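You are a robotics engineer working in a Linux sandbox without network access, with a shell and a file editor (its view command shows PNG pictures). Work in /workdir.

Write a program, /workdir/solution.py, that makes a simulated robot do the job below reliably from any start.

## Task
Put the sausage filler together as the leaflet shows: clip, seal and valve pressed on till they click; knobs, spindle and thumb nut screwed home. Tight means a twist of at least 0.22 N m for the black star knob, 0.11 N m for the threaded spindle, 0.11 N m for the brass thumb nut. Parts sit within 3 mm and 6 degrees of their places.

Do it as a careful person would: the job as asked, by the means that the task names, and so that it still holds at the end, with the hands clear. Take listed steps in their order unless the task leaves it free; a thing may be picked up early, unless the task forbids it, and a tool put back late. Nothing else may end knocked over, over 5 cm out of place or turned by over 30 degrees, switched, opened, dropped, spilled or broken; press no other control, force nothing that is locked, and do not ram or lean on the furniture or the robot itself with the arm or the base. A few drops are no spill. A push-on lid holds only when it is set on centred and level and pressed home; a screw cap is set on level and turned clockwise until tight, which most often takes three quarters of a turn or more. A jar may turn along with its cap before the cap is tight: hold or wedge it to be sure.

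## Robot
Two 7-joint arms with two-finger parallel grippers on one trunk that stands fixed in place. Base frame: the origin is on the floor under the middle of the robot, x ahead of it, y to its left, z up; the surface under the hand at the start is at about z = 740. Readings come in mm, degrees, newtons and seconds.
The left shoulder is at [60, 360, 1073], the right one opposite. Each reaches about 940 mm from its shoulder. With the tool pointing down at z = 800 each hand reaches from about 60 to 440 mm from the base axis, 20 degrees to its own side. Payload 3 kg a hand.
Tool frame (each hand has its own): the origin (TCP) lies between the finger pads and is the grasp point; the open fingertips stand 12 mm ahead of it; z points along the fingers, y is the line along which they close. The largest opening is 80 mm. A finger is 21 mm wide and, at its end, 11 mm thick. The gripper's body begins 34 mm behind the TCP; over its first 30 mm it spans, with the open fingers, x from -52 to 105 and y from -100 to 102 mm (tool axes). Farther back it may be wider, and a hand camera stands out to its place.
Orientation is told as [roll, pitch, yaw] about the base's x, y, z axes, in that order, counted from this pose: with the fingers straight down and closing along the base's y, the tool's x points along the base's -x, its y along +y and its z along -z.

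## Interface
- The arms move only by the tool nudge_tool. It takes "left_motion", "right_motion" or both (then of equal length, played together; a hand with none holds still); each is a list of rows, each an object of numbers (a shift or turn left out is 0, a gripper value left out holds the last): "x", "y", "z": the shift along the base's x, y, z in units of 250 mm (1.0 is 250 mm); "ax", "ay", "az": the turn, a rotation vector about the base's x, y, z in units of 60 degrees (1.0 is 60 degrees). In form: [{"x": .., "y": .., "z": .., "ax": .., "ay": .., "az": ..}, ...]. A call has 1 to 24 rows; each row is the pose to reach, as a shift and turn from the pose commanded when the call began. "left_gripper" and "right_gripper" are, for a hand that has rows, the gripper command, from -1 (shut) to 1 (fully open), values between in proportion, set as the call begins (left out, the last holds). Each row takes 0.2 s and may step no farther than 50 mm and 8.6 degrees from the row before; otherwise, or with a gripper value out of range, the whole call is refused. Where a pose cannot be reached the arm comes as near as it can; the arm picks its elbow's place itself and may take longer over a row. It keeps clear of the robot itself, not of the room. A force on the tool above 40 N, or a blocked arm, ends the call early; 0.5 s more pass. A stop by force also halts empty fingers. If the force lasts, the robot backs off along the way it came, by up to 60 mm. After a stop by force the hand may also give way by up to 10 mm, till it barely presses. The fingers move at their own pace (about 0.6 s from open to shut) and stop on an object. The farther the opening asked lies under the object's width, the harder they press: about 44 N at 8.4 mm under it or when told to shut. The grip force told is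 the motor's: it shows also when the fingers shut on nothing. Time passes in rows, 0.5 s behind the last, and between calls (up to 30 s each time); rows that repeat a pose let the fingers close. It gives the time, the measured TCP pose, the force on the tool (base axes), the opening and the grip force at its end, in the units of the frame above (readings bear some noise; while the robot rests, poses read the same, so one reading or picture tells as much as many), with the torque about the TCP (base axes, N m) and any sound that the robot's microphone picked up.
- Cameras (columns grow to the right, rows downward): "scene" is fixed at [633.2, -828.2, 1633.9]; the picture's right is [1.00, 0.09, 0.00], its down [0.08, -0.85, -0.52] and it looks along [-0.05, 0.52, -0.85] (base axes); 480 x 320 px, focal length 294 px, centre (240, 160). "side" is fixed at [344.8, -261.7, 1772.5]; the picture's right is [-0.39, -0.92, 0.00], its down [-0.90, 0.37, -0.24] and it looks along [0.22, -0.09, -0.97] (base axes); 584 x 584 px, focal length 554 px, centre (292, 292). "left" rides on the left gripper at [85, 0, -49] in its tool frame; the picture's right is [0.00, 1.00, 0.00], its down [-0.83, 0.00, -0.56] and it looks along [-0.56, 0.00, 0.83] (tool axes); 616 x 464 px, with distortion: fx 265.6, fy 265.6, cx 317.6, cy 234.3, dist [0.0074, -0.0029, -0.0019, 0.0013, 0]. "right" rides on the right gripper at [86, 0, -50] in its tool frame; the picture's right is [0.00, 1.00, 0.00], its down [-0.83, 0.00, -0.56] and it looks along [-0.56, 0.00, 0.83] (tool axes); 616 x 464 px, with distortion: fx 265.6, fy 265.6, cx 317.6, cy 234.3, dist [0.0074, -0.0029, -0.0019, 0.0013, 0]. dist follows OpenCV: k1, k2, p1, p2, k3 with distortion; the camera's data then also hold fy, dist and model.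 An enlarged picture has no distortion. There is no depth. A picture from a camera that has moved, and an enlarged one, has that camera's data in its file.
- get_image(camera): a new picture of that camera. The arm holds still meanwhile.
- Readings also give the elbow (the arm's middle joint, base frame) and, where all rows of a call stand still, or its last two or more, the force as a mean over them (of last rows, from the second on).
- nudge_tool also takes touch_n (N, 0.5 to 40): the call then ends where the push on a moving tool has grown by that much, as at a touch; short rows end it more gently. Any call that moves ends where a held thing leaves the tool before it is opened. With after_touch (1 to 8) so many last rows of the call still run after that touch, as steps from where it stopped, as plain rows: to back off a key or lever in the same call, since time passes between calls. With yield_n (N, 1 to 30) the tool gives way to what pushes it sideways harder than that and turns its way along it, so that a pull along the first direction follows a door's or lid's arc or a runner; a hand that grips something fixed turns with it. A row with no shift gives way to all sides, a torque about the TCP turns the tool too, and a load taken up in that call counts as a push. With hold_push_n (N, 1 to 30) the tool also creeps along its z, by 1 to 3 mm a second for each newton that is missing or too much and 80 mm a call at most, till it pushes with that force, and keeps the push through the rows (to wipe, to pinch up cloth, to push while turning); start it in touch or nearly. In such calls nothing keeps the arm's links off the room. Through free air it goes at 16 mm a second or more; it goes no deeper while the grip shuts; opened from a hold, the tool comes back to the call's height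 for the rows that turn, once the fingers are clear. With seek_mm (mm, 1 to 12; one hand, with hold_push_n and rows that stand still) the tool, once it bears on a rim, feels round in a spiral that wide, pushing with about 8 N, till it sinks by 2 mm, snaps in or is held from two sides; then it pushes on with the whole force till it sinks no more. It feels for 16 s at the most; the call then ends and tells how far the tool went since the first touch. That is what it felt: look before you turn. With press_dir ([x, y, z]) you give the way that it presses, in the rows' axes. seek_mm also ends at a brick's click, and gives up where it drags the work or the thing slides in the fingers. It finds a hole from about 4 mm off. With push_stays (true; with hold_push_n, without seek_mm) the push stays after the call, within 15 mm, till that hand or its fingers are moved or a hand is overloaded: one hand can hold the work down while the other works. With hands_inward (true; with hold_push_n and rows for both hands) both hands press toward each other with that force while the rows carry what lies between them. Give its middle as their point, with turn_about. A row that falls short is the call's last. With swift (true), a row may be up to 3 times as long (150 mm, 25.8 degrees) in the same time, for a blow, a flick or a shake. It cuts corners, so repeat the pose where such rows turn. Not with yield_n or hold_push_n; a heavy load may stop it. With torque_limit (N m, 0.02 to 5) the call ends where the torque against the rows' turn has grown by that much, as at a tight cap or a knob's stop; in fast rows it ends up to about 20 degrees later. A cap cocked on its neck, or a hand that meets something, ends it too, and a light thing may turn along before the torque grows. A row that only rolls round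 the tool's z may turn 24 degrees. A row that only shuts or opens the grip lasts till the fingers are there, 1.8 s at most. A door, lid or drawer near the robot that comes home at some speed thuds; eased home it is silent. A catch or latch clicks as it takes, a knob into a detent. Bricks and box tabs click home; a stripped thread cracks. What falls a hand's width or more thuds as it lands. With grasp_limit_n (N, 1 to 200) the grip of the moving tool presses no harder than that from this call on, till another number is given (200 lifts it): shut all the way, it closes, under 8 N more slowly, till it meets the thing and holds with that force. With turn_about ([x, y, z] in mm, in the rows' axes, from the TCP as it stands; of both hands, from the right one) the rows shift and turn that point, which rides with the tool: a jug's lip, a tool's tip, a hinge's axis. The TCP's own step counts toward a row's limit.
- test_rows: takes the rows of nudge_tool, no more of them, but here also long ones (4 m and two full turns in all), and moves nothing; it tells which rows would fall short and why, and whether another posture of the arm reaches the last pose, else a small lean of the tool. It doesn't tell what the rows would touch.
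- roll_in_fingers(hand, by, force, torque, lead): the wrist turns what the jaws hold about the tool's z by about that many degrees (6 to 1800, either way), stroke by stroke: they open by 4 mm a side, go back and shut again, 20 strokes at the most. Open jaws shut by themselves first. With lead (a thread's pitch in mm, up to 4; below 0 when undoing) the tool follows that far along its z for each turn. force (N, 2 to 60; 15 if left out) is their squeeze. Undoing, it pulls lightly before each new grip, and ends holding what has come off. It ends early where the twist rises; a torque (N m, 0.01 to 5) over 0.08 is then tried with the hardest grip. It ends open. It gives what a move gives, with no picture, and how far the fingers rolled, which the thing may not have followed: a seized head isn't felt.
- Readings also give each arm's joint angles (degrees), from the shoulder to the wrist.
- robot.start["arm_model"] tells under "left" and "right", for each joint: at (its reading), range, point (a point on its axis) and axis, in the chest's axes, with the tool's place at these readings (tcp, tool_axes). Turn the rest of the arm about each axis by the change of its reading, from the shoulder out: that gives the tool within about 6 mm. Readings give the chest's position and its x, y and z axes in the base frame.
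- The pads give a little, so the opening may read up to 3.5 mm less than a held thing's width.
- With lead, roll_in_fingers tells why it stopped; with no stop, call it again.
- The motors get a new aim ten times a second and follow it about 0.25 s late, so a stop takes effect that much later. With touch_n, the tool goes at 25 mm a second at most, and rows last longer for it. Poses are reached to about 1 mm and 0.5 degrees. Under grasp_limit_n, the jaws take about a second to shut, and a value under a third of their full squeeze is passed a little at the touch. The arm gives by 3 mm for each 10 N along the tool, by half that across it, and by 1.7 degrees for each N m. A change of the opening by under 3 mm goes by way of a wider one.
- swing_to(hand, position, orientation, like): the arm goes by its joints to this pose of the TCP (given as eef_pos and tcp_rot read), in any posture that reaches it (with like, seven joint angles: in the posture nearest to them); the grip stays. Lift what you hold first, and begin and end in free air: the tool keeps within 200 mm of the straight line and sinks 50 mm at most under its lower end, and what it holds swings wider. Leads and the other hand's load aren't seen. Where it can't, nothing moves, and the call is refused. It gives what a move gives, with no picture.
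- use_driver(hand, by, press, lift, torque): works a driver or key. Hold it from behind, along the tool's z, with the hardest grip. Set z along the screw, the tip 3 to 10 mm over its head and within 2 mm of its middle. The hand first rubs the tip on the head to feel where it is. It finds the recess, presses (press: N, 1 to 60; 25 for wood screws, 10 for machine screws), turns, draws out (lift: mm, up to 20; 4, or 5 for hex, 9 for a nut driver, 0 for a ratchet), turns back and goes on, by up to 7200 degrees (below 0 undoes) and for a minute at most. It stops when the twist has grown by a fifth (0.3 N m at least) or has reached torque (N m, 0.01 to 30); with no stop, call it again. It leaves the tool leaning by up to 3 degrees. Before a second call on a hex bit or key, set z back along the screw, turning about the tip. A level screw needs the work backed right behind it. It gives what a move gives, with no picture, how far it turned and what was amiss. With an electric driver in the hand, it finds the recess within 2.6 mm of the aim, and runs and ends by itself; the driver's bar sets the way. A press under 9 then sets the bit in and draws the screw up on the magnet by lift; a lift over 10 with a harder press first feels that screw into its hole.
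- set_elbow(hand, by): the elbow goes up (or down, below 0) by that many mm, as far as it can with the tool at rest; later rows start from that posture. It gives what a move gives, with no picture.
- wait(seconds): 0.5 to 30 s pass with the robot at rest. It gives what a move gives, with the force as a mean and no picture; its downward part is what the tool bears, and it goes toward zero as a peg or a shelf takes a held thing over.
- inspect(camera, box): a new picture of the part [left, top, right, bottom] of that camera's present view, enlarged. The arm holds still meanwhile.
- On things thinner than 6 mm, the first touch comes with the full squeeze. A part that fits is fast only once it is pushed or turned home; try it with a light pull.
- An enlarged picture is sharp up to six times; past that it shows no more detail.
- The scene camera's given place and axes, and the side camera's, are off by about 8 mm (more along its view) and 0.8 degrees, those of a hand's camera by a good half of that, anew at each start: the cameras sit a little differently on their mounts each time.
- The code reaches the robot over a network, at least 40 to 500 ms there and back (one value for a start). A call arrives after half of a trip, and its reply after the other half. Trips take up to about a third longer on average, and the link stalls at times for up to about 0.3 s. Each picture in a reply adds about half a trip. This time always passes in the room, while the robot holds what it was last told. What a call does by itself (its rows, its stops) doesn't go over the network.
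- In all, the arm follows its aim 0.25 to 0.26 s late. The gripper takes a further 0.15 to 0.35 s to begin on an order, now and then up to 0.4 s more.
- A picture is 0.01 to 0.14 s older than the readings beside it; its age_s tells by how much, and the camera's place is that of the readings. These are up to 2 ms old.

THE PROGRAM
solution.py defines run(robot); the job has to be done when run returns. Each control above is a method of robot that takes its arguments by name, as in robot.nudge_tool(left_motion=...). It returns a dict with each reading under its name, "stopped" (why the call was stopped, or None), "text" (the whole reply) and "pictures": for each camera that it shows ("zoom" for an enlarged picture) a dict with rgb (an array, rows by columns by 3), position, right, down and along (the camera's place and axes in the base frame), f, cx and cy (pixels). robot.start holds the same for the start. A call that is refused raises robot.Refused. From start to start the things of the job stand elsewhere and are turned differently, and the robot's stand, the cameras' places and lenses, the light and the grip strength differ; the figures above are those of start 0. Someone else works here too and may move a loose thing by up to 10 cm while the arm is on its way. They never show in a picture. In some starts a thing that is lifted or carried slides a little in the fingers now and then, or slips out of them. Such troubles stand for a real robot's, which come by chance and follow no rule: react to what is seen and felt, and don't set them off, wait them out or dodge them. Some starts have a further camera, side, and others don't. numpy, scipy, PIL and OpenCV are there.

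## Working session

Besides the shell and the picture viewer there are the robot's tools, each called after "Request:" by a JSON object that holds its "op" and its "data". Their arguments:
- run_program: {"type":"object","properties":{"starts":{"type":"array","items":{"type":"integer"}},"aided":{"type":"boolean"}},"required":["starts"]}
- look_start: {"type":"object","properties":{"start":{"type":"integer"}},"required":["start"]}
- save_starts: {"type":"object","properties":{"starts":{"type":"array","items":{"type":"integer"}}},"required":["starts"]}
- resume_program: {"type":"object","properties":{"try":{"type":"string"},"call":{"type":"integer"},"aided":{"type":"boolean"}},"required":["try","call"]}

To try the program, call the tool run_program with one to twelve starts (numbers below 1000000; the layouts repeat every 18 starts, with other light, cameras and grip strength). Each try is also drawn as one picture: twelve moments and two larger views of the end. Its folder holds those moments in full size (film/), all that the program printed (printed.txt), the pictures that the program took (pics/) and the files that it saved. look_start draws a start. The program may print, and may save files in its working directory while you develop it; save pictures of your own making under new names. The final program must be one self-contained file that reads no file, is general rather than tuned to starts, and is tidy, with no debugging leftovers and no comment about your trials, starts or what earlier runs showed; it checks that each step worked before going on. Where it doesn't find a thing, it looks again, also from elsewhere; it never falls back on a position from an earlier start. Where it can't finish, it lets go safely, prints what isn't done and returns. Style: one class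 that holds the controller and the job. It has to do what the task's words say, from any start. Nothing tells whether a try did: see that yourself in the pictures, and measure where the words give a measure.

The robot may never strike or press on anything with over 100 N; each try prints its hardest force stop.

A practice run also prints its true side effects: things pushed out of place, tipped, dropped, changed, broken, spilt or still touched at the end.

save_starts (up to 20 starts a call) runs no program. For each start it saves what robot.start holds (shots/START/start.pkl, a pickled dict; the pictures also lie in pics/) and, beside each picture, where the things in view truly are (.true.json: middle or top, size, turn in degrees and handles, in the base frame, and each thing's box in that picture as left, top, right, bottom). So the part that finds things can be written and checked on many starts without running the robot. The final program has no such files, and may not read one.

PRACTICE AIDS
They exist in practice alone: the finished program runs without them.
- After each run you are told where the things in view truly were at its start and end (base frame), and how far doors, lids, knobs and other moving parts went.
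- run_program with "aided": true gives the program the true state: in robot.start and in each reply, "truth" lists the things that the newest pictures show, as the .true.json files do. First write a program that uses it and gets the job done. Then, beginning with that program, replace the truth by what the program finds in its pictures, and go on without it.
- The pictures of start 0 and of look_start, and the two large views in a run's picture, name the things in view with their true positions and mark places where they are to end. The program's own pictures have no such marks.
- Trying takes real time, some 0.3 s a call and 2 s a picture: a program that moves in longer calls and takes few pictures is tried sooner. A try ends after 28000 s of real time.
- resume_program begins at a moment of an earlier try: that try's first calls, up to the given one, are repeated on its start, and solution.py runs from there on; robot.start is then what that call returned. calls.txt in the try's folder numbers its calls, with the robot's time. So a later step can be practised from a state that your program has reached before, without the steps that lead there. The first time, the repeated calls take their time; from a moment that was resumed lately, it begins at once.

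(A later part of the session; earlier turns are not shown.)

View /workdir/runs/050_start1046/film.png

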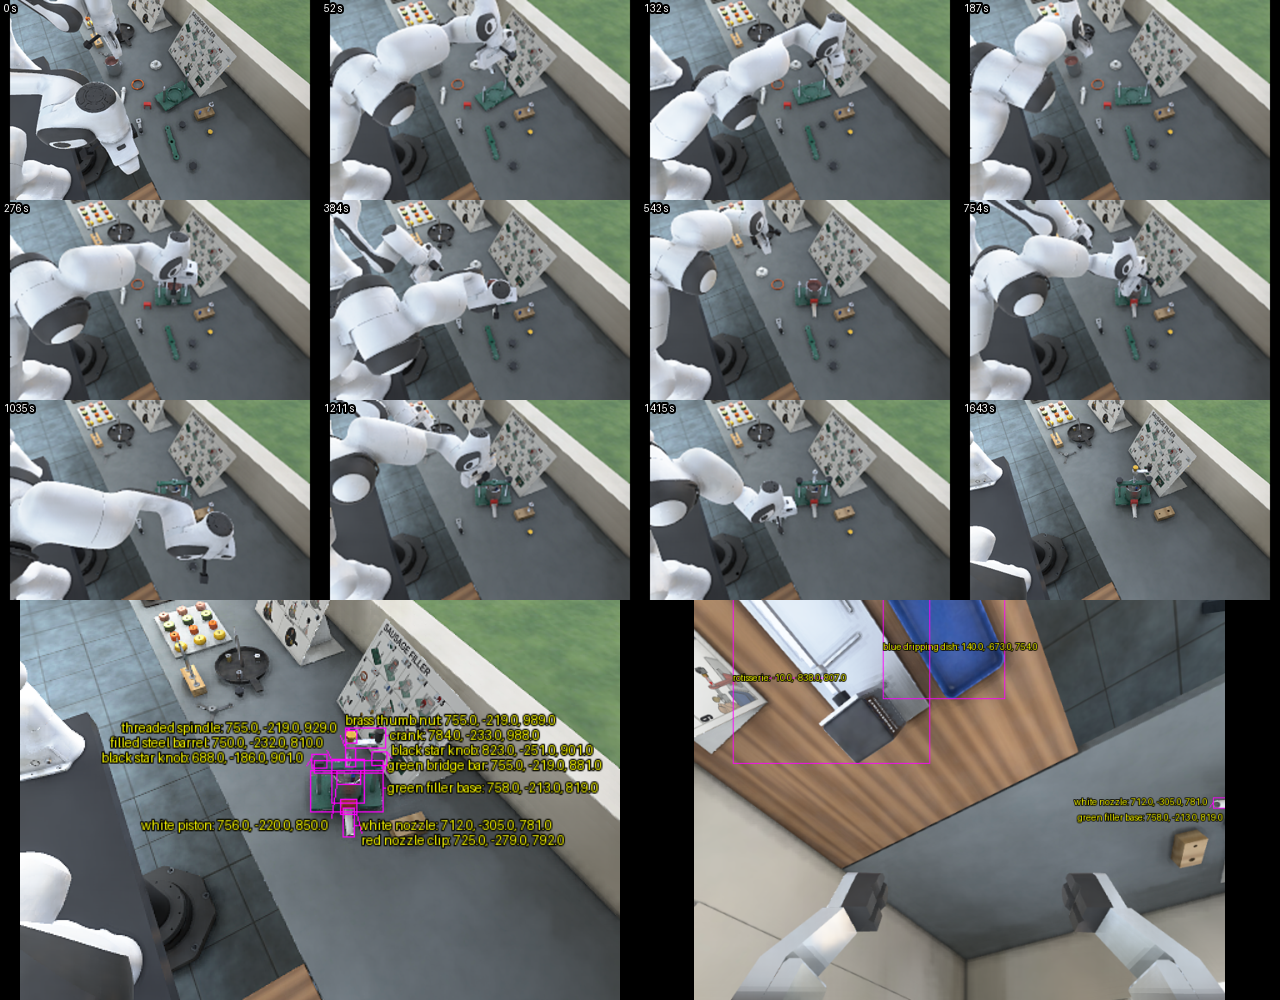

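```bash
cd /workdir && grep -n "    def \|^class \|^def " solution.py | head -200; sed -n 1,60p solution.py
```

```text
22:def pose(place=(0, 0, 0), turn=(0, 0, 0)):
29:def shift(x=0.0, y=0.0, z=0.0):
35:def spin(angle):
39:def pitch(angle):
43:def apply(T, points):
47:def turn_of(T):
51:def wrap(angle):
55:def yaw_of(T):
60:def tilt_of(T):
64:def bearing(vector):
68:def gap(A, B):
72:def angle_between(A, B):
76:def lattice(*axes):
80:def span(low, high, step):
90:def loft(rings, closed=False):
107:def lathe(profile, at=np.eye(4), closed=False, lobes=0.0):
117:def rod(radius, low, high, at=np.eye(4), bevel=0.0):
122:def tube(outer, inner, low, high, at=np.eye(4)):
126:def oblong(xs, ys, z):
131:def square(half, z):
135:def box(xs, ys, zs):
139:def solid(*pieces):
159:def rested(shape, T):
165:def postures(shape, turned):
222:def hand_bodies(tool, opening):
228:def part(shape, colours, parent=None, seat=None, **more):
245:def grips(frame, turns, width, opening, leans=(0, 12, -12, 24, -24, 35, -35), low=False, **more):
258:def waist(frame, turns, width, most=180):
263:def thread(lead, limit, tight):
336:def camera_pose(picture):
342:def make_view(picture, camera, gripper):
349:def seen_from(view, camera):
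353:def to_pixels(view, seen):
357:def project(view, points):
361:def pixels_per_mm(view, point):
365:def smoothed(view, blur):
371:def sample(image, pixels, border=cv2.BORDER_REPLICATE):
376:def front_faces(view, shape, T):
382:def silhouette(view, bodies, grow=0):
392:def disc(radius):
396:def hidden(view, points, bodies):
419:def outline(view, bodies, others=(), step=5.0):
443:def nearest_edges(view, pixels, normals, reach):
456:def fit(views, bodies, frame, slack, reaches, others=(), camera_slack=(1e-4,) * 6):
497:def edge_maps(view, tolerance):
511:def search(views, shape, poses, shifts, tolerance, others=()):
531:def refit(views, shape, expected, poses, shifts, frame, slack, others, lead=0.12):
533:    def fitted(T):
557:def table_tones(view):
576:def colour_map(views, colour, height):
591:def footprint(shape, T, size, origin):
600:def ground_of(bodies):
606:def sightings(views, patches, table, allowed, count):
632:def table_top(views, table):
645:def strangers(views, bodies, table, top):
662:def cells_of(points):
668:def about(point, angle):
673:def in_sight(views, point):
675:    def shows(view):
682:def locate(views, shape, guess, reach, swing, others=()):
697:def locate_fallen(views, name, place, table, others):
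701:    def judged(T, slack, reaches):
706:    def level(rest):
711:    def propped(T):
732:def has_colour(views, name, T, others):
743:def countersinks(views, T):
751:def clusters(points, radius, count):
761:def align_camera(views, shape, guess):
791:def tool_pose(place, yaw, lean=0):
795:def raised(T, height):
799:def lean_of(tool):
803:def wrist_of(arm, tool):
812:def azimuth(arm, tool):
816:def twist(arm, tool):
821:def strain(arm, tool):
828:def within_reach(arm, tool):
836:def route(start, end, step, turn=None):
846:def crossing(arm, start, end, step):
852:def hand_boxes(opening, load=None):
861:def distances(tool, boxes, points):
869:def clearance(arm, tool, boxes, points):
883:def headroom(tool, table):
891:def burden(arm, tools, boxes, points, table, margins):
900:def hover(T, grip, distance):
905:def turning_grips(name, T, table):
917:def room_between(give, take):
929:def meetings(give, take, place):
939:def tipping(shape, grip, heading):
950:def plate_distance(base, points):
956:def pivoting(base, side, angle, step):
962:def in_sweep(path, points):
976:class FillerJob:
979:    def __init__(self, robot):
1009:    def reading(self):
1015:    def tool(self):
1019:    def width(self):
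1023:    def squeeze(self):
1027:    def force(self):
1031:    def acting(self, hand):
1040:    def call(self, control, **arguments):
1049:    def track(self, aim, doubt):
1059:    def rows(self, poses):
1068:    def follow(self, poses, opening=None, **options):
1090:    def move(self, target, step=20, far=False, **options):
1098:    def settle(self, target):
1107:    def set_jaws(self, opening, **options):
1114:    def rise(self, height):
1117:    def approach(self, target, opening=None, glance=False):
1136:    def travel(self, target, opening=None, glance=False):
1140:    def reaches(self, stops):
1149:    def over_table(self, place):
1154:    def park(self):
1166:    def use(self, hand):
1175:    def load(self):
1178:    def family(self, name):
1182:    def bodies(self, names):
1185:    def occluders(self, skip):
1190:    def gripper(self, hand):
1193:    def cloud(self, name):
1196:    def points(self, skip=()):
1199:    def boxes(self):
1204:    def loose(self):
1207:    def fallen(self, name):
1210:    def seat_of(self, name):
1213:    def displace(self, name, motion):
1217:    def whole(self, names):
1226:    def look(self, point=None, size=0):
1236:    def look_at(self, name, T):
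1240:    def viewpoint(self, point, distance, elevation, winding, lean=0):
1254:    def overview(self, places, height=450, winding=-120):
1262:    def identify(self, name, views, allowed):
1279:    def find(self, name, views):
1293:    def true_knob(self, guess):
1300:    def examine(self, name, place):
1312:    def find_again(self, name, views):
1331:    def search_table(self, name):
1341:    def calibrate(self):
1356:    def match_camera(self, point):
1374:    def feel_table(self):
1388:    def survey(self):
1410:    def glance(self):
1412:        def missing(name, view):
1426:    def measure(self, name, reach=8, closely=False):
1438:    def study(self, name):
1448:    def post_observer(self, name, T):
1455:        def merit(tool):
1474:    def dismiss_observer(self):
1480:    def observe(self, name, T):
1502:    def check_filler(self, views, skip=None):
1512:    def check_posts(self):
1522:    def check_load(self, views):
1533:    def gauge(self):
1548:    def inspect_seat(self, name, least=0.4):
1572:    def pick_cost(self, name, T, grip, points):
1581:    def grips_on(self, name):
1584:    def picks(self, name, points):
1589:    def best_turn(self, name, grip, release, points, known):
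1610:    def seatings(self, name):
1619:    def free_spots(self, radius, near, skip=(), taker="right"):
1631:    def ways_up(self, name, picks):
1637:    def handovers(self, name, takes):
1653:    def plan_aside(self, name, wanted):
1686:    def slides(self, name, way, points):
1698:    def shoves(self, name):
1725:    def filler_cloud(self, base, before=None):
1732:    def hemmed_in(self, base):
1746:    def nozzle_room(self, base):
1759:    def post_grip(self, path, side, points):
1770:    def plan_base(self, stations, loose):
1816:    def take_hold(self, name, T, grip):
1832:    def hold(self, name, grip, rest):
1838:    def pick(self, name, grip):
1855:    def take_over(self, take):
1876:    def back_out(self, hand):
1882:    def hand_over(self, name, takes):
1901:    def let_go(self):
1905:    def set_down(self, T):
1923:    def set_aside(self, name, wanted=None):
1945:    def shove(self, name, hand):
1964:    def pivot_base(self, side, path):
1983:    def make_room(self):
2001:    def fetch(self, name):
2024:    def aim(self, turn, depth, offset=(0, 0)):
2028:    def line_up(self, depth):
2046:    def push_home(self):
2050:        def short():
2053:        def push(force):
2069:    def insert(self, name):
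2083:    def press_seal(self):
2100:    def stroke(self, angle, lead=0, **options):
2106:    def screw(self, name):
2111:        def wound():
2114:        def straighten():
2141:    def start_thread(self):
2153:    def regrip(self, name):
2162:    def mount(self, name):
2200:    def put_away(self):
2214:    def in_seat(self, name):
2231:    def recover(self):
2247:    def attempt(self, step, *arguments):
"""Puts the sausage filler together in the order of its leaflet.

Every part is found by fitting its known shape to pictures of the hand cameras.  Lengths are in mm and
angles in degrees; a pose is a 4 x 4 matrix in the robot's base frame unless said otherwise.
"""
import heapq
import itertools
from contextlib import contextmanager, suppress
from types import SimpleNamespace as Record

import cv2
import numpy as np
from numpy.linalg import inv, norm
from scipy.spatial import ConvexHull, KDTree
from scipy.spatial.transform import Rotation

cv2.setNumThreads(1)


# ---------------------------------------------------------------------------------------------- poses

def pose(place=(0, 0, 0), turn=(0, 0, 0)):
    T = np.eye(4)
    T[:3, :3] = Rotation.from_rotvec(turn, degrees=True).as_matrix()
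    T[:3, 3] = place
    return T


def shift(x=0.0, y=0.0, z=0.0):
    T = np.eye(4)
    T[:3, 3] = x, y, z
    return T


def spin(angle):
    return pose(turn=(0, 0, angle))


def pitch(angle):
    return pose(turn=(0, angle, 0))


def apply(T, points):
    return np.asarray(points, float) @ T[:3, :3].T + T[:3, 3]


def turn_of(T):
    return Rotation.from_matrix(T[:3, :3]).as_rotvec(degrees=True)


def wrap(angle):
    return (angle + 180) % 360 - 180


def yaw_of(T):
    """The share of a pose's rotation that goes about z."""
    return np.degrees(np.arctan2(T[1, 0] - T[0, 1], T[0, 0] + T[1, 1]))


def tilt_of(T):
```

```bash
cd /workdir && cat > chk2.py <<'E'
import re
s=open('chk.py').read()
new='''R={1046:"758,-213,819,-26 750,-232,810,-27 712,-305,781,134 756,-220,850,-89 755,-219,881,-26 784,-233,988,-27 725,-279,792,-27 756,-220,841,-29 756,-243,852,-118 688,-186,901,-111 823,-251,901,-111 755,-219,929,63 755,-219,989,-70",
1047:"672,47,819,-105 655,51,810,-103 575,69,781,-89 668,48,850,-165 666,49,881,-105 658,18,988,-105 603,63,792,-103 668,48,841,63 646,42,852,135 685,121,901,171 647,-25,901,54 666,49,929,165 666,49,989,-60",
1048:"655,-135,819,-92 638,-135,810,-90 556,-134,781,-73 651,-135,850,-152 650,-135,881,-92 650,-166,988,-91 585,-134,792,90 651,-135,841,22 631,-145,852,149 652,-60,901,-176 647,-210,901,-57 650,-135,929,-1 650,-135,989,-25",
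1049:"679,-112,819,53 694,-122,810,54 760,-170,781,73 684,-115,850,-6 683,-115,881,-127 702,-89,988,52 737,-153,792,53 684,-115,841,70 706,-118,852,-50 728,-55,901,147 639,-176,901,88 683,-115,929,143 683,-115,989,162",
1050:"588,-234,819,-47 575,-245,810,-46 516,-302,781,-2 584,-237,850,-106 585,-238,881,132 607,-261,988,-47 537,-282,792,-46 584,-237,841,-160 578,-259,852,-150 533,-182,901,-13 635,-293,901,-80 585,-238,929,43 585,-238,989,8",
1051:"674,-225,819,-90 656,-225,810,-89 574,-226,781,73 670,-224,850,-150 668,-225,881,-89 670,-257,988,-89 603,-226,792,91 670,-224,841,-71 650,-236,852,164 668,-150,901,-54 670,-300,901,65 668,-225,929,2 668,-225,989,55",
1052:"530,-352,819,-169 527,-334,810,-168 510,-253,781,-121 529,-346,850,132 529,-347,881,-169 498,-354,988,-168 516,-282,792,-168 529,-346,841,-47 514,-329,852,89 455,-361,901,-12 603,-332,901,49 529,-347,929,102 529,-347,989,-172",
1053:"761,-161,819,-92 744,-160,810,-92 662,-158,781,-10 756,-161,850,-153 755,-161,881,-92 756,-193,988,-90 691,-159,792,88 756,-161,841,99 736,-171,852,161 753,-236,901,3 758,-86,901,-177 755,-161,929,0 755,-161,990,-40",
1054:"581,-138,819,-3 582,-156,810,-3 578,-238,781,12 582,-143,850,-63 581,-144,881,177 613,-145,988,-2 579,-209,792,-3 582,-143,841,154 592,-164,852,-106 506,-140,901,-146 656,-147,901,94 581,-144,929,-2 581,-144,989,117",
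1055:"606,-231,819,-2 606,-248,810,-3 601,-329,781,163 607,-235,850,-62 605,-236,881,178 637,-237,988,-2 603,-301,792,-3 607,-235,841,-101 618,-255,852,-121 681,-239,901,106 531,-233,901,41 605,-236,929,88 605,-236,989,-95",
1056:"595,-169,819,-98 577,-166,810,-97 496,-156,781,68 591,-167,850,-159 589,-169,881,-98 582,-200,988,-105 524,-160,792,82 591,-167,841,174 569,-175,852,157 600,-94,901,-62 579,-242,901,57 589,-169,929,-15 589,-169,989,116",
1057:"727,-133,819,-114 711,-127,810,-113 636,-95,781,52 722,-132,850,-174 723,-131,881,66 710,-160,988,-115 662,-106,792,67 722,-132,841,6 700,-134,852,142 692,-200,901,42 752,-62,901,40 723,-131,929,155 723,-131,989,15"}
'''
i=s.index('R={'); j=s.index('names=')
exec(s[:i]+new+s[j:])
E
python chk2.py; head -90 runs/050_start1046/calls.txt | cut -c1-200
```

```text
barrel   [ 6.00e-01 -1.77e+01  8.10e+02] worst off 3.0
nozzle   [  1.  -99.5 781. ] worst off 3.9
piston   [ 2.0e-01 -5.0e+00  8.5e+02] worst off 2.5
bridge   [  0.   -5.5 881. ] worst off 1.2
crank    [ 32.   0. 988.] worst off 1.0
clip     [  1.  -70.9 792. ] worst off 3.4
seal     [ 2.00e-01 -5.00e+00  8.41e+02] worst off 2.5
valve    [ 11.4 -24.5 852. ] worst off 3.3
knobA    [-74.9  -5.8 901. ] worst off 1.2
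knobB    [ 75.2  -5.4 901. ] worst off 1.4
spindle  [  0.   -5.5 929. ] worst off 1.2
nut      [  0.   -5.5 989. ] worst off 1.2
worst turn barrel,piston,bridge,crank,clip [2. 2. 1. 1. 1.]
1 1.7 s nudge_tool
2 6.8 s nudge_tool
3 8.0 s nudge_tool
4 11.8 s nudge_tool
5 11.8 s inspect
6 13.7 s nudge_tool
7 14.4 s nudge_tool
8 14.5 s inspect
9 17.1 s nudge_tool
10 17.1 s inspect
11 19.0 s nudge_tool
12 20.5 s nudge_tool
13 20.5 s inspect
14 22.4 s nudge_tool
15 22.4 s inspect
16 41.7 s nudge_tool
17 43.8 s nudge_tool
18 43.9 s inspect
19 46.7 s nudge_tool
20 46.8 s inspect
21 50.4 s nudge_tool
22 51.2 s nudge_tool
23 51.2 s inspect
24 52.1 s nudge_tool
25 54.9 s nudge_tool
26 55.0 s inspect
27 56.9 s nudge_tool
28 57.0 s inspect
29 92.3 s nudge_tool
30 93.1 s nudge_tool
31 95.9 s nudge_tool
32 96.0 s inspect
33 98.7 s nudge_tool
34 100.5 s nudge_tool
35 102.3 s nudge_tool
36 102.3 s inspect
37 109.7 s nudge_tool
38 112.8 s nudge_tool
39 112.8 s inspect
40 114.1 s nudge_tool
41 114.1 s inspect
42 116.4 s nudge_tool
43 117.1 s nudge_tool
44 117.9 s nudge_tool
45 118.7 s nudge_tool
46 119.4 s nudge_tool
47 121.2 s nudge_tool
48 122.8 s nudge_tool
49 124.7 s nudge_tool
50 126.9 s nudge_tool
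51 128.7 s nudge_tool
52 128.8 s inspect
53 132.1 s nudge_tool
54 132.1 s inspect
55 133.1 s nudge_tool
56 133.2 s inspect
57 135.4 s nudge_tool
58 136.3 s nudge_tool
59 137.1 s nudge_tool
60 138.8 s nudge_tool
61 139.6 s nudge_tool
62 141.0 s nudge_tool
63 143.0 s nudge_tool
64 145.6 s nudge_tool
65 147.4 s nudge_tool
66 147.4 s inspect
67 155.0 s test_rows
68 156.8 s nudge_tool
69 156.8 s inspect
70 159.6 s nudge_tool
71 159.6 s inspect
72 161.8 s nudge_tool
73 162.6 s nudge_tool
74 164.3 s nudge_tool
75 165.1 s nudge_tool
76 165.9 s nudge_tool
77 166.7 s nudge_tool
78 168.5 s nudge_tool
79 170.1 s nudge_tool
80 170.2 s inspect
81 172.0 s nudge_tool
82 172.7 s nudge_tool
83 172.8 s inspect
84 174.4 s nudge_tool
85 176.4 s nudge_tool
86 177.6 s nudge_tool
87 179.1 s nudge_tool
88 179.2 s inspect
89 181.8 s nudge_tool
90 187.1 s nudge_tool
```

```bash
cd /workdir && cat >> chk2.py <<'E'
np.set_printoptions(suppress=True,precision=1,linewidth=200)
for k,r in zip(R,rel): print(k,'barrel',r[0,:2],'piston',r[2,:2],'bridge',r[3,:2],'spindle',r[10,:2],'knobmid',(r[8,:2]+r[9,:2])/2,'noz-barrel',r[1,:2]-r[0,:2],'clip-barrel',r[5,:2]-r[0,:2])
E
python chk2.py | tail -12; sed -n 139,335p solution.py
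```

```text
1046 barrel [  1.1 -20.6] piston [ 1.3 -7.2] bridge [-0.1 -6.7] spindle [-0.1 -6.7] knobmid [ 0.2 -6. ] noz-barrel [ -2.2 -82.3] clip-barrel [ -1.9 -53.2]
1047 barrel [  0.5 -17.5] piston [ 0.1 -4.1] bridge [-0.4 -6.3] spindle [-0.4 -6.3] knobmid [ 0.6 -6.1] noz-barrel [  3.3 -81.9] clip-barrel [  1.9 -53.3]
1048 barrel [  0.6 -17. ] piston [ 0.1 -4. ] bridge [ 0.2 -5. ] spindle [ 0.2 -5. ] knobmid [ 0.2 -5.5] noz-barrel [  1.9 -82. ] clip-barrel [  0.9 -53. ]
1049 barrel [  1. -18.] piston [ 0.6 -5.8] bridge [ 0. -5.] spindle [ 0. -5.] knobmid [-0.1 -5.7] noz-barrel [  1.4 -81.6] clip-barrel [  1.1 -53. ]
1050 barrel [ -0.8 -17. ] piston [-0.5 -5. ] bridge [ 0.9 -4.9] spindle [ 0.9 -4.9] knobmid [-0.2 -5.3] noz-barrel [  1.4 -82. ] clip-barrel [  1.1 -53. ]
1051 barrel [ -0. -18.] piston [-1. -4.] bridge [-0. -6.] spindle [-0. -6.] knobmid [ 0. -5.] noz-barrel [  1. -82.] clip-barrel [  1. -53.]
1052 barrel [ -0.5 -18.2] piston [-0.2 -6.1] bridge [ 0.  -5.1] spindle [ 0.  -5.1] knobmid [-0.1 -5.6] noz-barrel [  1.2 -82.8] clip-barrel [  0.9 -53.1]
1053 barrel [ -0.4 -17. ] piston [ 0.2 -5. ] bridge [ 0.2 -6. ] spindle [ 0.2 -6. ] knobmid [ 0.2 -5.5] noz-barrel [  0.9 -82. ] clip-barrel [  0.9 -53. ]
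1054 barrel [  1.9 -17.9] piston [ 1.3 -4.9] bridge [ 0.3 -6. ] spindle [ 0.3 -6. ] knobmid [ 0.3 -5.5] noz-barrel [  0.3 -82.1] clip-barrel [ -0.2 -53.1]
1055 barrel [  0.6 -17. ] piston [ 1.1 -4. ] bridge [-0.8 -5. ] spindle [-0.8 -5. ] knobmid [ 0.2 -5. ] noz-barrel [ -2.2 -81.1] clip-barrel [ -1.1 -53.1]
1056 barrel [ -0.5 -18.2] piston [-1.4 -4.2] bridge [ 0.8 -5.9] spindle [ 0.8 -5.9] knobmid [-0.2 -5.6] noz-barrel [  1.4 -81.6] clip-barrel [  1.4 -53.3]
1057 barrel [  1.  -17.1] piston [ 1.1 -5. ] bridge [-0.2 -4.5] spindle [-0.2 -4.5] knobmid [ 0.2 -5.4] noz-barrel [  1.3 -81.5] clip-barrel [  0.7 -53.3]
def solid(*pieces):
    """A rigid shape made of closed pieces, with its faces, its edges and a cloud of points on them."""
    starts = np.cumsum([0] + [len(v) for v, _ in pieces])
    vertices = np.vstack([v for v, _ in pieces])
    faces = np.vstack([f + start for (_, f), start in zip(pieces, starts)])
    corners = vertices[faces]
    normals = np.cross(corners[:, 1] - corners[:, 0], corners[:, 2] - corners[:, 0])
    normals /= norm(normals, axis=1, keepdims=True).clip(1e-12)
    halves = np.sort(np.concatenate([faces[:, [0, 1]], faces[:, [1, 2]], faces[:, [2, 0]]]), axis=1)
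    order = np.lexsort(halves.T)
    edges, sides = halves[order[::2]], (order % len(faces)).reshape(-1, 2)
    cloud = np.vstack([np.linspace(a, b, int(norm(b - a) / 6) + 2) for a, b in vertices[edges]])
    cloud = cloud[np.unique(np.round(cloud / 6), axis=0, return_index=True)[1]]
    bend = (normals[sides[:, 0]] * normals[sides[:, 1]]).sum(1)
    real = bend < 0.99999
    return Record(pieces=[v for v, _ in pieces], vertices=vertices, faces=faces, normals=normals, cloud=cloud,
                  levels=(normals * corners[:, 0]).sum(1), edges=edges[real], sides=sides[real],
                  sharp=bend[real] < 0.5)


def rested(shape, T):
    """A shape turned as at T, with its middle over the origin and its lowest point at that level."""
    points = apply(T, shape.vertices)
    return shift(*-(points.min(0) + points.max(0))[:2] / 2, -points[:, 2].min()) @ T


def postures(shape, turned):
    """The ways in which a shape can lie on something level.  turned: it looks the same all round its z."""
    planes, middle, found = ConvexHull(shape.vertices).equations, shape.cloud.mean(0), []
    heights = -planes @ (*middle, 1)
    feet = middle + heights[:, None] * planes[:, :3]
    stable = (feet @ planes[:, :3].T + planes[:, 3]).max(1) < 0.8
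    for down in planes[stable][heights[stable].argsort(), :3]:
        T = pitch(np.degrees(np.arccos(-down[2].clip(-1, 1)))) @ spin(0 if turned else -bearing(down))
        if all(T[2, :3] @ other[2, :3] < (0.98 if turned else 0.9) for other in found):
            found.append(rested(shape, T))
    return found


OUTLET = pose((0, 0, 21.5), (90, 0, 0))  # the barrel's outlet, with z pointing out of it
FLANGE = 66.0                            # from the barrel's axis to the face of its flange
POST = 75.0                              # from the base's middle to each post
HOLE = 22.5                              # from the piston's axis to the valve's hole
SIDES = (1, -1)
CRANK_ARM = (loft([square(12, 0), square(12, 13.5), square(5.4, 13.5), square(5.4, 0)], closed=True),
             box((12, 76), (-8, 8), (0, 6)))
CRANK_HANDLE = lathe([(6.5, 6), (9.7, 18), (9.7, 43.5), (8.2, 45)], shift(66))
PLATE = loft([oblong((cut - 100, 100 - cut), (cut - 51, 62 - cut), z)
              for cut, z in ((1.6, 6.5), (0, 8.1), (0, 18.4), (1.6, 20))])
RING = loft([apply(spin(angle), [(41.7, 0, 19), (41.7, 0, 28), (48.2, 0, 28), (48.2, 0, 19)])
             for angle in span(-55, 235, 12)])

SHAPES = dict(
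    base=solid(PLATE, RING, *[rod(6.9, 20, 134.3, shift(s * POST)) for s in SIDES],
               *[rod(3.9, 134.3, 157.8, shift(s * POST), 0.7) for s in SIDES],
               *[box((s * 14.6, s * 20.7), (-49.6, -43.2), (20, 48)) for s in SIDES]),
    barrel=solid(lathe([(40.5, 0), (40.5, 100), (37.7, 100), (37.7, 70)]), rod(13.2, 37, 61.8, OUTLET),
                 lathe([(16.8, 61.8), (16.8, FLANGE), (10.8, FLANGE), (10.8, 61.9)], OUTLET)),
    nozzle=solid(lathe([(8.7, -23), (10.2, -21), (10.2, 0)]), rod(16.8, 0, 5), lathe([(11.4, 5), (7.9, 80)])),
    clip=solid(box((-18.9, 18.9), (-9, 9), (32, 48)),
               *[box((s * 14, s * 18.9), (t * 5.8, t * 9), (0, 32)) for s in SIDES for t in SIDES]),
    piston=solid(rod(36.7, 0, 6), rod(30.7, 6, 15, bevel=1.2), rod(11, 15, 40, bevel=0.5),
                 rod(3.1, 14.9, 15.1, shift(HOLE))),
    seal=solid(tube(36.7, 31.2, 0, 9)),
    valve=solid(rod(3, 0, 8), rod(6, 8, 30, bevel=0.6)),
    bridge=solid(tube(16.7, 6.5, 0, 14), *[tube(13.3, 4.6, 0, 14, shift(s * POST)) for s in SIDES],
                 *[box((s * 12, s * 67), (-10.3, 10.3), (0, 13.98)) for s in SIDES]),
    knob=solid(rod(8.5, 0, 12), lathe([(16.1, 12), (17.6, 13.5), (17.6, 24.5), (16.1, 26)], lobes=0.107)),
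    spindle=solid(rod(5.3, 0, 81.3), rod(11.8, 81.3, 95.3), rod(3, 106, 117.5, bevel=0.8),
                  loft([square(5, 95.3), square(5, 103.7), square(3.3, 106)])),
    crank=solid(*CRANK_ARM, CRANK_HANDLE),
    nut=solid(rod(8.3, 0, 13), rod(12, 13, 22, bevel=1.2)),
    block=solid(box((-25, 25), (-48, 48), (0, 34))))
LOOK_ALIKE = solid((SHAPES["knob"].vertices * (0.935, 0.935, 1), SHAPES["knob"].faces))  # another kit's knob

FINGER = solid(box((-10, 10), (-0.3, 16.5), (-7, 12)),
               loft([oblong((-12, 12), ys, z) for ys, z in (((8, 38), -45), ((17, 30), -25), ((7, 17.5), -7))]))
PALM = solid(loft([oblong((-half, half), (-104, 104), z) for half, z in ((34, -100), (34, -52), (22, -35))]),
             rod(55, -260, -100))
CAMERA = (85.5, 0, -49.5)  # its place in the tool's frame
CAMERA_ARM = solid(box((25, 108), (-17, 17), (-90, -48)))


def hand_bodies(tool, opening):
    return [(PALM, tool)] + [(FINGER, tool @ spin(a) @ shift(y=opening / 2)) for a in (0, 180)]


# ---------------------------------------------------------------------------------------------- parts

def part(shape, colours, parent=None, seat=None, **more):
    """What the job knows of a part.

    colours: the shapes by whose colour it is found.  parent, seat: its place in the leaflet.
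    repeat: the turn about its z that leaves it looking the same, 0 if any does.  entry, stop: how far from
    its seat it first meets the filler and how far from it a light push leaves it; play: how much farther
    that may seem; press: the push in N that takes it home from there.  mark: the point that tells its turn.
    upright: it is seated with the tool straight down.  margin: the room that the fingers need at its seat.
    waists: where it can be squeezed however it lies.
    wiggle: the step by which other turns are tried if it does not go in.  sags: how it may tip in its seat.
    """
    colours = [(colours, SHAPES[shape])] if isinstance(colours, str) else colours
    usual = dict(repeat=360, rest=np.eye(4), stop=0, play=3.5, press=0, clicks=False, thread=None, mark=None,
                 upright=False, margin=-1, waists=(), wiggle=0, sags=(0,))
    return Record(shape=SHAPES[shape], colours=colours, parent=parent, seat=seat, **{**usual, **more})


def grips(frame, turns, width, opening, leans=(0, 12, -12, 24, -24, 35, -35), low=False, **more):
    """The tool's poses on a part, with the jaws' width on it, their opening before and their release after.

    low: the part is so flat that a leaning tool must stand higher, to keep its fingertips off the table.
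    handicap: how much worse it is than the usual grip.  seats: it is firm enough to seat the part.
    """
    usual = dict(width=width, opening=opening, release=width + 11, handicap=0, seats=True, turning=False)
    lifts = [low * (-apply(pitch(abs(lean)), (10.5, 0, -12))[2] - 12) for lean in leans]
    return [Record(pose=spin(a) @ frame @ shift(z=lift) @ spin(b) @ pitch(lean) @ DOWN, up=(spin(a) @ frame)[:3, 2],
                   **{**usual, **more})
            for lean, lift in zip(leans, lifts) for a in turns for b in (0, 180)]


def waist(frame, turns, width, most=180):
    """A place at which the fingers can take a part while leaning by up to so many degrees from the frame's z."""
    return [Record(frame=frame @ spin(a), width=width, leans=range(-most, most + 1, 6)) for a in turns]


def thread(lead, limit, tight):
    """A thread's pitch, the twist in N m that ends running it down, and the least twist that counts as tight."""
    return Record(lead=lead, limit=limit, tight=tight)


HALF_ROUND, ALL_ROUND = range(0, 180, 15), range(0, 360, 15)
MAKESHIFT = dict(handicap=3, seats=False)
KNOB = dict(repeat=60, entry=10, stop=7, play=2.2, upright=True, thread=thread(1.25, 0.15, 0.22),
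            waists=waist(shift(z=19), HALF_ROUND, 33.7) + waist(shift(z=-4.5), HALF_ROUND, 16.6),
            grips=grips(shift(z=22), (30, 90, 150), 33.7, 54, release=48)
            + grips(shift(z=22), (0, 60, 120), 33, 54, (0, 15, -15, 30, -30), **MAKESHIFT))
PARTS = {
    "base": part("base", "green", grips=grips(shift(z=129), (0, 45, 90, 135), 13.4, 34, (0, -12, -22))),
    "block": part("block", "wood"),
    "barrel": part(
        "barrel", [("meat", solid(rod(36, 70, 100)))], "base", shift(z=20), entry=22, mark=(0, -60, 30),
        waists=[place for a in ALL_ROUND for place in waist(spin(a) @ shift(0, 38.5, 93), (0,), 5, 48)],
        grips=grips(shift(0, 39.1, 91), ALL_ROUND, 3.6, 24)),
    "nozzle": part(
        "nozzle", "white", "barrel", OUTLET @ shift(z=FLANGE), repeat=0, entry=23, play=2, press=7,
        rest=shift(z=16.7) @ pitch(96.8),
        grips=grips(shift(z=35) @ pitch(-90) @ shift(z=2.8), (0,), 19.3, 42, (0, -7, 12, -20, 25, -32), True)
        + grips(shift(z=55) @ pitch(-90) @ shift(z=5), (0,), 17.5, 40, (-7, 12, -25), True, **MAKESHIFT)
        + grips(shift(z=-12) @ pitch(-90), (0,), 20, 42, (-7, 12, -25), **MAKESHIFT)),
    "clip": part(
        "clip", "red", "barrel", shift(0, -FLANGE, 8), repeat=180, entry=31, play=0.8, press=20, clicks=True,
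        waists=waist(shift(z=38), (90,), 37.4) + waist(shift(z=8), (90,), 37.4) + waist(shift(z=40), (0,), 17.5),
        grips=grips(shift(z=42), (90,), 37.4, 56, (0, 18, -18, 25, -25, 33, -33))
        + grips(shift(z=42), (0,), 17.5, 38, **MAKESHIFT)),
    "piston": part(
        "piston", "white", "barrel", shift(z=70) @ spin(-60), entry=30, mark=(HOLE, 0, 15),
        waists=waist(shift(z=3), HALF_ROUND, 72.6), grips=grips(shift(z=34), HALF_ROUND, 20.6, 40)),
    "seal": part(
        "seal", "orange", "piston", shift(z=6), repeat=0, entry=24, stop=20, play=7, clicks=True, upright=True,
        margin=-5, grips=grips(shift(z=16), HALF_ROUND, 72.6, 80, (0,), release=80)
        + grips(shift(0, 34, 14), range(0, 360, 30), 5.2, 26, (0, 15, -15, 28, -28), **MAKESHIFT)),
    "valve": part(
        "valve", "blue", "piston", shift(HOLE, 0, 7), repeat=0, entry=8, play=0.8, press=20, clicks=True,
        margin=1, waists=waist(shift(z=8), HALF_ROUND, 11),
        grips=grips(shift(2, 0, 36), ALL_ROUND, 10.5, 28, (0, 10, -10, 18, -18, 26, -26), release=17)),
    "bridge": part(
        "bridge", "green", "base", shift(z=134), repeat=180, entry=24, wiggle=1.1, sags=(0, 8, -8),
        waists=[place for x in (40, -40) for roll, width in ((0, 20), (90, 13.5))
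                for place in waist(pose((x, 0, 7), (roll, 0, 0)), (0,), width)],
        grips=grips(shift(z=14), (0,), 32.5, 54, low=True)
        + grips(shift(z=14), (18, -18), 32.5, 54, low=True, handicap=1)
        + grips(shift(32, 0, 14), (0, 180), 20, 42, low=True, handicap=2)
        + grips(shift(48, 0, 14), (0, 180), 20, 42, low=True, **MAKESHIFT)
        + [grip for a in (0, 25, -25)
           for grip in grips(shift(POST, 0, 14) @ spin(a), (0, 180), 26, 48, (0,), handicap=6, seats=False)]),
    "knob 1": part("knob", "black", "base", shift(POST, 0, 148), **KNOB),
    "knob 2": part("knob", "black", "base", shift(-POST, 0, 148), **KNOB),
    "spindle": part(
        "spindle", [], "base", shift(z=130), repeat=90, entry=18, stop=12, play=4.8, thread=thread(3, 0.08, 0.11),
        mark=(0, 0, 101), waists=waist(shift(z=52), HALF_ROUND, 11.5),
        grips=grips(shift(z=91), HALF_ROUND, 22.7, 42, release=38)),
    "crank": part(
        "crank", [("white", solid(*CRANK_ARM)), ("black", solid(CRANK_HANDLE))], "spindle", shift(z=95.3),
        entry=23, wiggle=5, sags=(7,),
        waists=waist(shift(66, 0, 32), HALF_ROUND, 18.6) + waist(shift(42, 0, 3), (0,), 15.5),
        grips=grips(shift(z=14), (0,), 23.4, 46, low=True)
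        + [grip for a in range(0, 180, 30) for grip in grips(shift(66, 0, 38) @ spin(a), (0,), 18.6, 40, **MAKESHIFT)]),
    "nut": part(
        "nut", "brass", "spindle", shift(z=108.7), repeat=0, entry=9, stop=6, play=2.2, upright=True,
        thread=thread(1, 0.08, 0.11), grips=grips(shift(z=21), HALF_ROUND, 24.1, 42, release=38),
        waists=waist(shift(z=17), HALF_ROUND, 24.1) + waist(shift(z=-5), HALF_ROUND, 16.2))}
STEPS = [name for name, spec in PARTS.items() if spec.parent]
IN_BLOCK = dict(valve=shift(0, -30, 26), spindle=shift(0, 22, 4))


# --------------------------------------------------------------------------------------------- vision
# A body is a pair of a shape and its pose.  A view is a picture with its camera and the gripper's bodies.
```

```bash
cd /workdir && sed -n 1960,2284p solution.py
```

```text
                self.recover()
                return True
        return False

    def pivot_base(self, side, path):
        """Lifts one end of the base a little by its post and swings it round the feet of the other end."""
        grip = self.post_grip(path, side, self.points(self.family("base")))
        if grip is None:
            raise RuntimeError("there is no room to take the base by its post")
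        self.travel(raised(path[0] @ grip.pose, 60), grip.opening, glance=True)
        self.check_filler([self.look(apply(path[0], (0, 0, 70)), 260)])
        path = pivoting(self.at["base"], side, wrap(yaw_of(path[-1]) - yaw_of(path[0])), 5.5)
        self.take_hold("base", path[0], grip)
        hold = inv(path[0]) @ self.tool
        try:
            self.follow([raised(B @ hold, 8) for B in path[:1] + path + path[-1:]] + [raised(path[-1] @ hold, 2)])
        finally:
            base = self.tool @ inv(hold)
            self.displace("base", shift(*base[:2, 3], path[0][2, 3]) @ spin(yaw_of(base)) @ inv(self.at["base"]))
            self.set_jaws(grip.opening)
            self.rise(65)
        self.measure("base", reach=22)

    def make_room(self):
        """Walks the base, and sets parts aside, until the filler can be built."""
        stations, stuck = [], set()
        for _ in range(20):
            pivots, blockers, self.reserved = self.plan_base(stations, set(self.loose()) - stuck)
            if blockers:
                name = min(blockers, key=lambda n: (not self.picks(n, self.points([n])), gap(self.at[n], self.tool)))
                if not self.set_aside(name):
                    stuck.add(name)
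            elif pivots:
                stations.append(self.at["base"])
                self.pivot_base(*pivots[0])
            else:
                return
        raise RuntimeError("the base does not get to a place with enough room")

    # ---------------------------------------------------------------------------------------- fitting

    def fetch(self, name):
        """Takes a part by a grip with which it can be seated."""
        for _ in range(7):
            if PARTS[name].mark is not None and not PARTS[name].thread and not self.fallen(name):
                self.study(name)
            seatings = sorted(self.seatings(name), key=lambda entry: entry[0])
            if not seatings:
                raise RuntimeError(f"there is no room to seat the {name}")
            points, start, wanted = self.points([name]), self.at[name], [grip for _, grip, _ in seatings]
            if self.fallen(name):
                if not self.ways_up(name, self.picks(name, points)) and self.hand_over(name, wanted):
                    return
                seatings = []
            options = [(cost + self.pick_cost(name, start, grip, points), grip, turn) for cost, grip, turn in seatings]
            for cost, grip, turn in sorted(options, key=lambda entry: entry[0])[:6]:
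                grasp, end = start @ grip.pose, self.seat_of(name) @ spin(turn) @ shift(z=PARTS[name].entry) @ grip.pose
                if np.isfinite(cost) and self.reaches([grasp, raised(grasp, 55), end]):
                    self.pick(name, grip)
                    return
            if not self.set_aside(name, wanted):
                raise RuntimeError(f"there is no way to take the {name}")
        raise RuntimeError(f"the {name} does not come to lie so that it can be taken")

    def aim(self, turn, depth, offset=(0, 0)):
        """The tool's pose that has the part in the hand that far out of its seat."""
        return self.seat_of(self.held.name) @ shift(*offset, depth) @ spin(turn) @ self.held.grip

    def line_up(self, depth):
        """Holds the part that far before its seat, as measured there, and gives the turn at which it goes in."""
        name, turn = self.held.name, None
        for _ in range(4):
            last, (turn, cost) = turn, self.best_turn(name, self.held.grip, self.held.release - 5, self.points(), {})
            if np.isinf(cost):
                self.held.seats = False
                raise RuntimeError(f"the {name} has slid too far in the fingers")
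            target = self.aim(turn, depth)
            if last is not None and gap(self.tool, target) < 4 and angle_between(self.tool, target) < 4:
                break
            if gap(self.tool, target) > 30 or angle_between(self.tool, target) > 30:
                self.dismiss_observer()
                self.travel(raised(target, 25))
            self.settle(target)
            self.gauge()
        return turn

    def push_home(self):
        """Pushes the part in the hand gently into its seat and tells whether it got there; if not, backs off."""
        spec, way = PARTS[self.held.name], -self.seat_of(self.held.name)[:3, 2]

        def short():
            return (self.seat_of(self.held.name) - self.load)[:3, 3] @ way - spec.stop

        def push(force):
            self.move(shift(*way * (short() + 3 + force / 2)) @ self.tool, step=0.6 + force / 40, touch_n=force)

        self.clicked = False
        for force in (3, 4, 6, 9):
            push(force)
            if self.clicked or short() < spec.play / 2 or (force > 3 and short() + spec.stop > spec.entry - 0.8):
                break
        for force in (spec.press, 1.5 * spec.press) if spec.press and short() < 7 else ():
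            if not self.clicked:
                push(force)
        if (self.clicked and spec.clicks or short() < spec.play) and (not spec.thread or self.start_thread()):
            return True
        self.move(shift(*-way * (spec.entry + 4 - spec.stop - short())) @ self.tool, step=3, touch_n=20)
        return False

    def insert(self, name):
        """Brings the part in the hand into its seat, feeling round where it was measured; gives its pose there."""
        spec = PARTS[name]
        wiggles = spec.wiggle * np.array((0, 1, -1, 2, -2) if spec.wiggle else (0,))
        for radius, count in ((0, 1), (0, len(wiggles)), (1.1, 6), (2.2, 8)):
            turn = self.line_up(spec.entry + (7 if not self.watching else 4))
            for angle, wiggle in zip(np.arange(count) * 360 / count, itertools.cycle(wiggles[:3 if radius else 5])):
                offset = apply(spin(angle), (radius, 0, 0))[:2]
                self.settle(self.aim(turn + wiggle, spec.entry + 4, offset))
                if self.push_home():
                    return self.seat_of(name) @ spin(turn + wiggle)
        self.held.seats = False
        raise RuntimeError(f"the {name} does not go in")

    def press_seal(self):
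        """Presses the seal, which has dropped into the barrel, down with both fingertips until it clicks."""
        tools = [self.at["piston"] @ shift(z=15 + 12) @ spin(angle) @ DOWN for angle in ALL_ROUND]
        points = self.points(["barrel", "piston", "seal"])
        tool = min(tools, key=lambda T: burden(self.arm, [T], hand_boxes(43), points, self.table, (0, 3))
                   + norm(turn_of(T @ inv(self.tool))) / 60)
        if gap(self.tool, tool) > 70:
            self.travel(raised(tool, 55))
        self.move(raised(tool, 55), far=True, opening=43)
        self.settle(raised(tool, 22))
        for force in (6, 20):
            if not self.clicked:
                self.move(raised(tool, -9), step=1.5, touch_n=force)
        if not self.clicked and self.tool[2, 3] - tool[2, 3] > 1.2:
            self.at["seal"] = raised(self.seat_of("seal"), self.tool[2, 3] - tool[2, 3])
            raise RuntimeError("the seal does not click")

    def stroke(self, angle, lead=0, **options):
        """Rolls the upright tool clockwise, following a thread of that pitch."""
        start, count = self.tool, int(abs(angle) / 23.5) + 1
        return self.follow([raised(about(start[:3, 3], -a) @ start, -lead * a / 360)
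                            for a in np.arange(1, count + 1) * angle / count], **options)

    def screw(self, name):
        """Runs a threaded part that stands in its seat down, stroke by stroke, and tightens it."""
        spec, grip, centre = PARTS[name].thread, PARTS[name].grips[0], self.at[name][:2, 3]
        home = self.seat_of(name)[2, 3] + grip.pose[2, 3]

        def wound():
            return self.now[self.arm.hand + "_joint angles"][6]

        def straighten():
            upright = tool_pose((*centre, max(self.tool[2, 3], home - 1)), yaw_of(self.tool @ DOWN))
            if gap(upright, self.tool) > 0.8 or lean_of(self.tool) > 0.8:
                self.move(upright)

        for _ in range(16):
            if wound() < 80:
                self.set_jaws(0, grasp_limit_n=12)
                if abs(self.width - grip.width) > 4:
                    self.set_jaws(grip.release)
                    self.lost.add(name)
                    raise RuntimeError(f"the {name} is not between the fingers")
                if self.stroke(100 - wound(), spec.lead, torque_limit=spec.limit) and self.tool[2, 3] - home < 3:
                    break
            self.set_jaws(grip.release)
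            self.stroke(-60 * ((200 + wound()) // 60))
            straighten()
        self.follow([self.tool], grasp_limit_n=200)
        for attempt in range(8):
            torque = max(1.7 * spec.tight - 0.04 * attempt, spec.tight + 0.07)  # less if the fingers slide
            reply = self.call("roll_in_fingers", hand=self.arm.hand, by=240, torque=torque)
            self.track(self.tool, 9 * np.eye(3))
            if "rose to the torque" in reply["text"]:
                return
            straighten()
        raise RuntimeError(f"the {name} does not get tight")

    def start_thread(self):
        """Turns the part in the hand into its thread as far as the arm can, and tries it with a light pull."""
        start, centre, lead = self.tool, self.load[:3, 3], PARTS[self.held.name].thread.lead
        boxes, points, path = hand_boxes(self.held.release), self.points(), []
        for angle in range(0, 162, 7):
            tool = raised(about(centre, -angle) @ start, -0.5 - lead * angle / 360)
            if path and np.isinf(burden(self.arm, [tool], boxes, points, self.table, (2, 5))):
                break
            path.append(tool)
        self.follow(path, torque_limit=0.3)
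        return self.move(raised(self.tool, 7), step=0.5, touch_n=3)

    def regrip(self, name):
        """Sets the open fingers round a threaded part that stands in its seat, straight from above."""
        points = self.points([name])
        upright = [grip for grip in PARTS[name].grips if grip.seats and lean_of(grip.pose) < 1]
        grip = min(upright, key=lambda grip: self.pick_cost(name, self.at[name], grip, points))
        self.travel(raised(self.at[name] @ grip.pose, 50), grip.opening)
        self.inspect_seat(name)
        self.take_hold(name, self.at[name], grip)

    def mount(self, name):
        """One step of the leaflet, taken up wherever an earlier go at it left off."""
        spec, seated = PARTS[name], self.holder.get(name) == PARTS[name].parent
        if self.held and (self.held.name != name or not self.held.seats):
            self.put_away()
        self.use("right")
        if seated and spec.thread:
            self.regrip(name)
        elif not (seated and name == "seal" and gap(self.at[name], self.seat_of(name)) < 21):
            if not self.held:
                if name in ("barrel", "nozzle", "clip") and not seated:
                    self.make_room()
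                self.fetch(name)
            place = self.insert(name)
            aslant = spec.thread and (lean_of(self.tool) > 3 or norm((self.load - self.tool)[:2, 3]) > 1.5)
            if aslant or not spec.thread:
                self.let_go()
            self.held, self.at[name], self.holder[name] = None, raised(place, spec.stop), spec.parent
            if aslant:
                self.rise(50)
                self.regrip(name)
        if spec.thread:
            self.screw(name)
            self.set_jaws(spec.grips[0].release)
        if name == "seal":
            self.rise(20)
            self.press_seal()
        self.rise(60)
        if spec.clicks and self.clicked:
            self.at[name] = self.seat_of(name) @ spin(yaw_of(inv(self.seat_of(name)) @ self.at[name]))
        elif self.inspect_seat(name) > {"nozzle": 1.2, "crank": 3.5}.get(name, 2.5):
            raise RuntimeError(f"the {name} does not sit in its place")
        self.dismiss_observer()
        if spec.mark is not None:
            self.study(name)

    # ---------------------------------------------------------------------------------------- the whole

    def put_away(self):
        """Leaves the part in the hand on a free place of the table."""
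        name, load = self.held.name, self.load
        rest = rested(PARTS[name].shape, spin(yaw_of(load @ inv(self.held.rest))) @ self.held.rest)
        radius = norm(apply(rest, PARTS[name].shape.cloud)[:, :2], axis=1).max()
        boxes, points = hand_boxes(self.held.release), self.points()
        for spot in self.free_spots(radius, load[:3, 3]):
            for angle in (0, 45, -45, 90, -90):
                T = shift(*spot) @ spin(angle) @ rest
                if np.isfinite(burden(self.arm, [T @ self.held.grip], boxes, points, self.table - 7, (3, 4))):
                    self.set_down(T)
                    return
        raise RuntimeError(f"there is no free place for the {name}")

    def in_seat(self, name):
        """Looks whether a part that was last near its seat is in it."""
        spec, last = PARTS[name], self.at[name]
        if name not in STEPS[:len(self.done) + 1] or gap(last, self.seat_of(name)) > 70:
            return False
        self.at[name] = self.seat_of(name) @ shift(z=spec.stop) @ spin(yaw_of(inv(self.seat_of(name)) @ last))
        self.approach(self.viewpoint(self.cloud(name).mean(0), 220, 62, -45), 80)
        try:
            self.inspect_seat(name, least=0.57)
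        except RuntimeError:
            self.at[name] = last
            return False
        finally:
            self.dismiss_observer()
        self.holder[name] = spec.parent
        return True

    def recover(self):
        """Gets the hand clear, and looks for whatever is not where it was thought to be."""
        height = np.clip(self.table + 330 - self.tool[2, 3], 0, 50)
        self.move(within_reach(self.arm, raised(self.tool, height)), step=6, touch_n=15)
        self.dismiss_observer()
        if self.held and (self.lost or self.tries > 3):
            self.put_away()
        if self.tries > 2 and not self.held:
            self.park()
        for name in sorted(self.lost):
            self.use("right")
            if not self.in_seat(name):
                self.holder.pop(name, None)
                self.search_table(name)
            self.lost.discard(name)

    def attempt(self, step, *arguments):
        began = self.now["time"]
        for self.tries in itertools.count(1):
            try:
                if self.tries > 1:
                    self.recover()
                return step(*arguments)
            except (RuntimeError, ValueError, LookupError) as trouble:
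                if self.tries >= (10 if self.now["time"] - began < 1800 else 3):
                    raise
                print(f"Trying again, since {trouble}.")

    def withdraw(self):
        if self.held:
            self.put_away()
        self.dismiss_observer()
        self.park()

    def run(self):
        try:
            self.arm = self.arms["left"]
            self.attempt(self.use, "right")
            self.attempt(self.survey)
            for name in STEPS:
                self.attempt(self.mount, name)
                self.done.append(name)
            print("The filler is put together.")
        except Exception as trouble:
            print(f"Giving up, since {trouble}. Not done:", ", ".join(STEPS[len(self.done):]))
        try:
            self.lost.clear()
            self.attempt(self.withdraw)
        except Exception as trouble:
            print(f"The hand is not clear, since {trouble}.")


def run(robot):
    FillerJob(robot).run()
```

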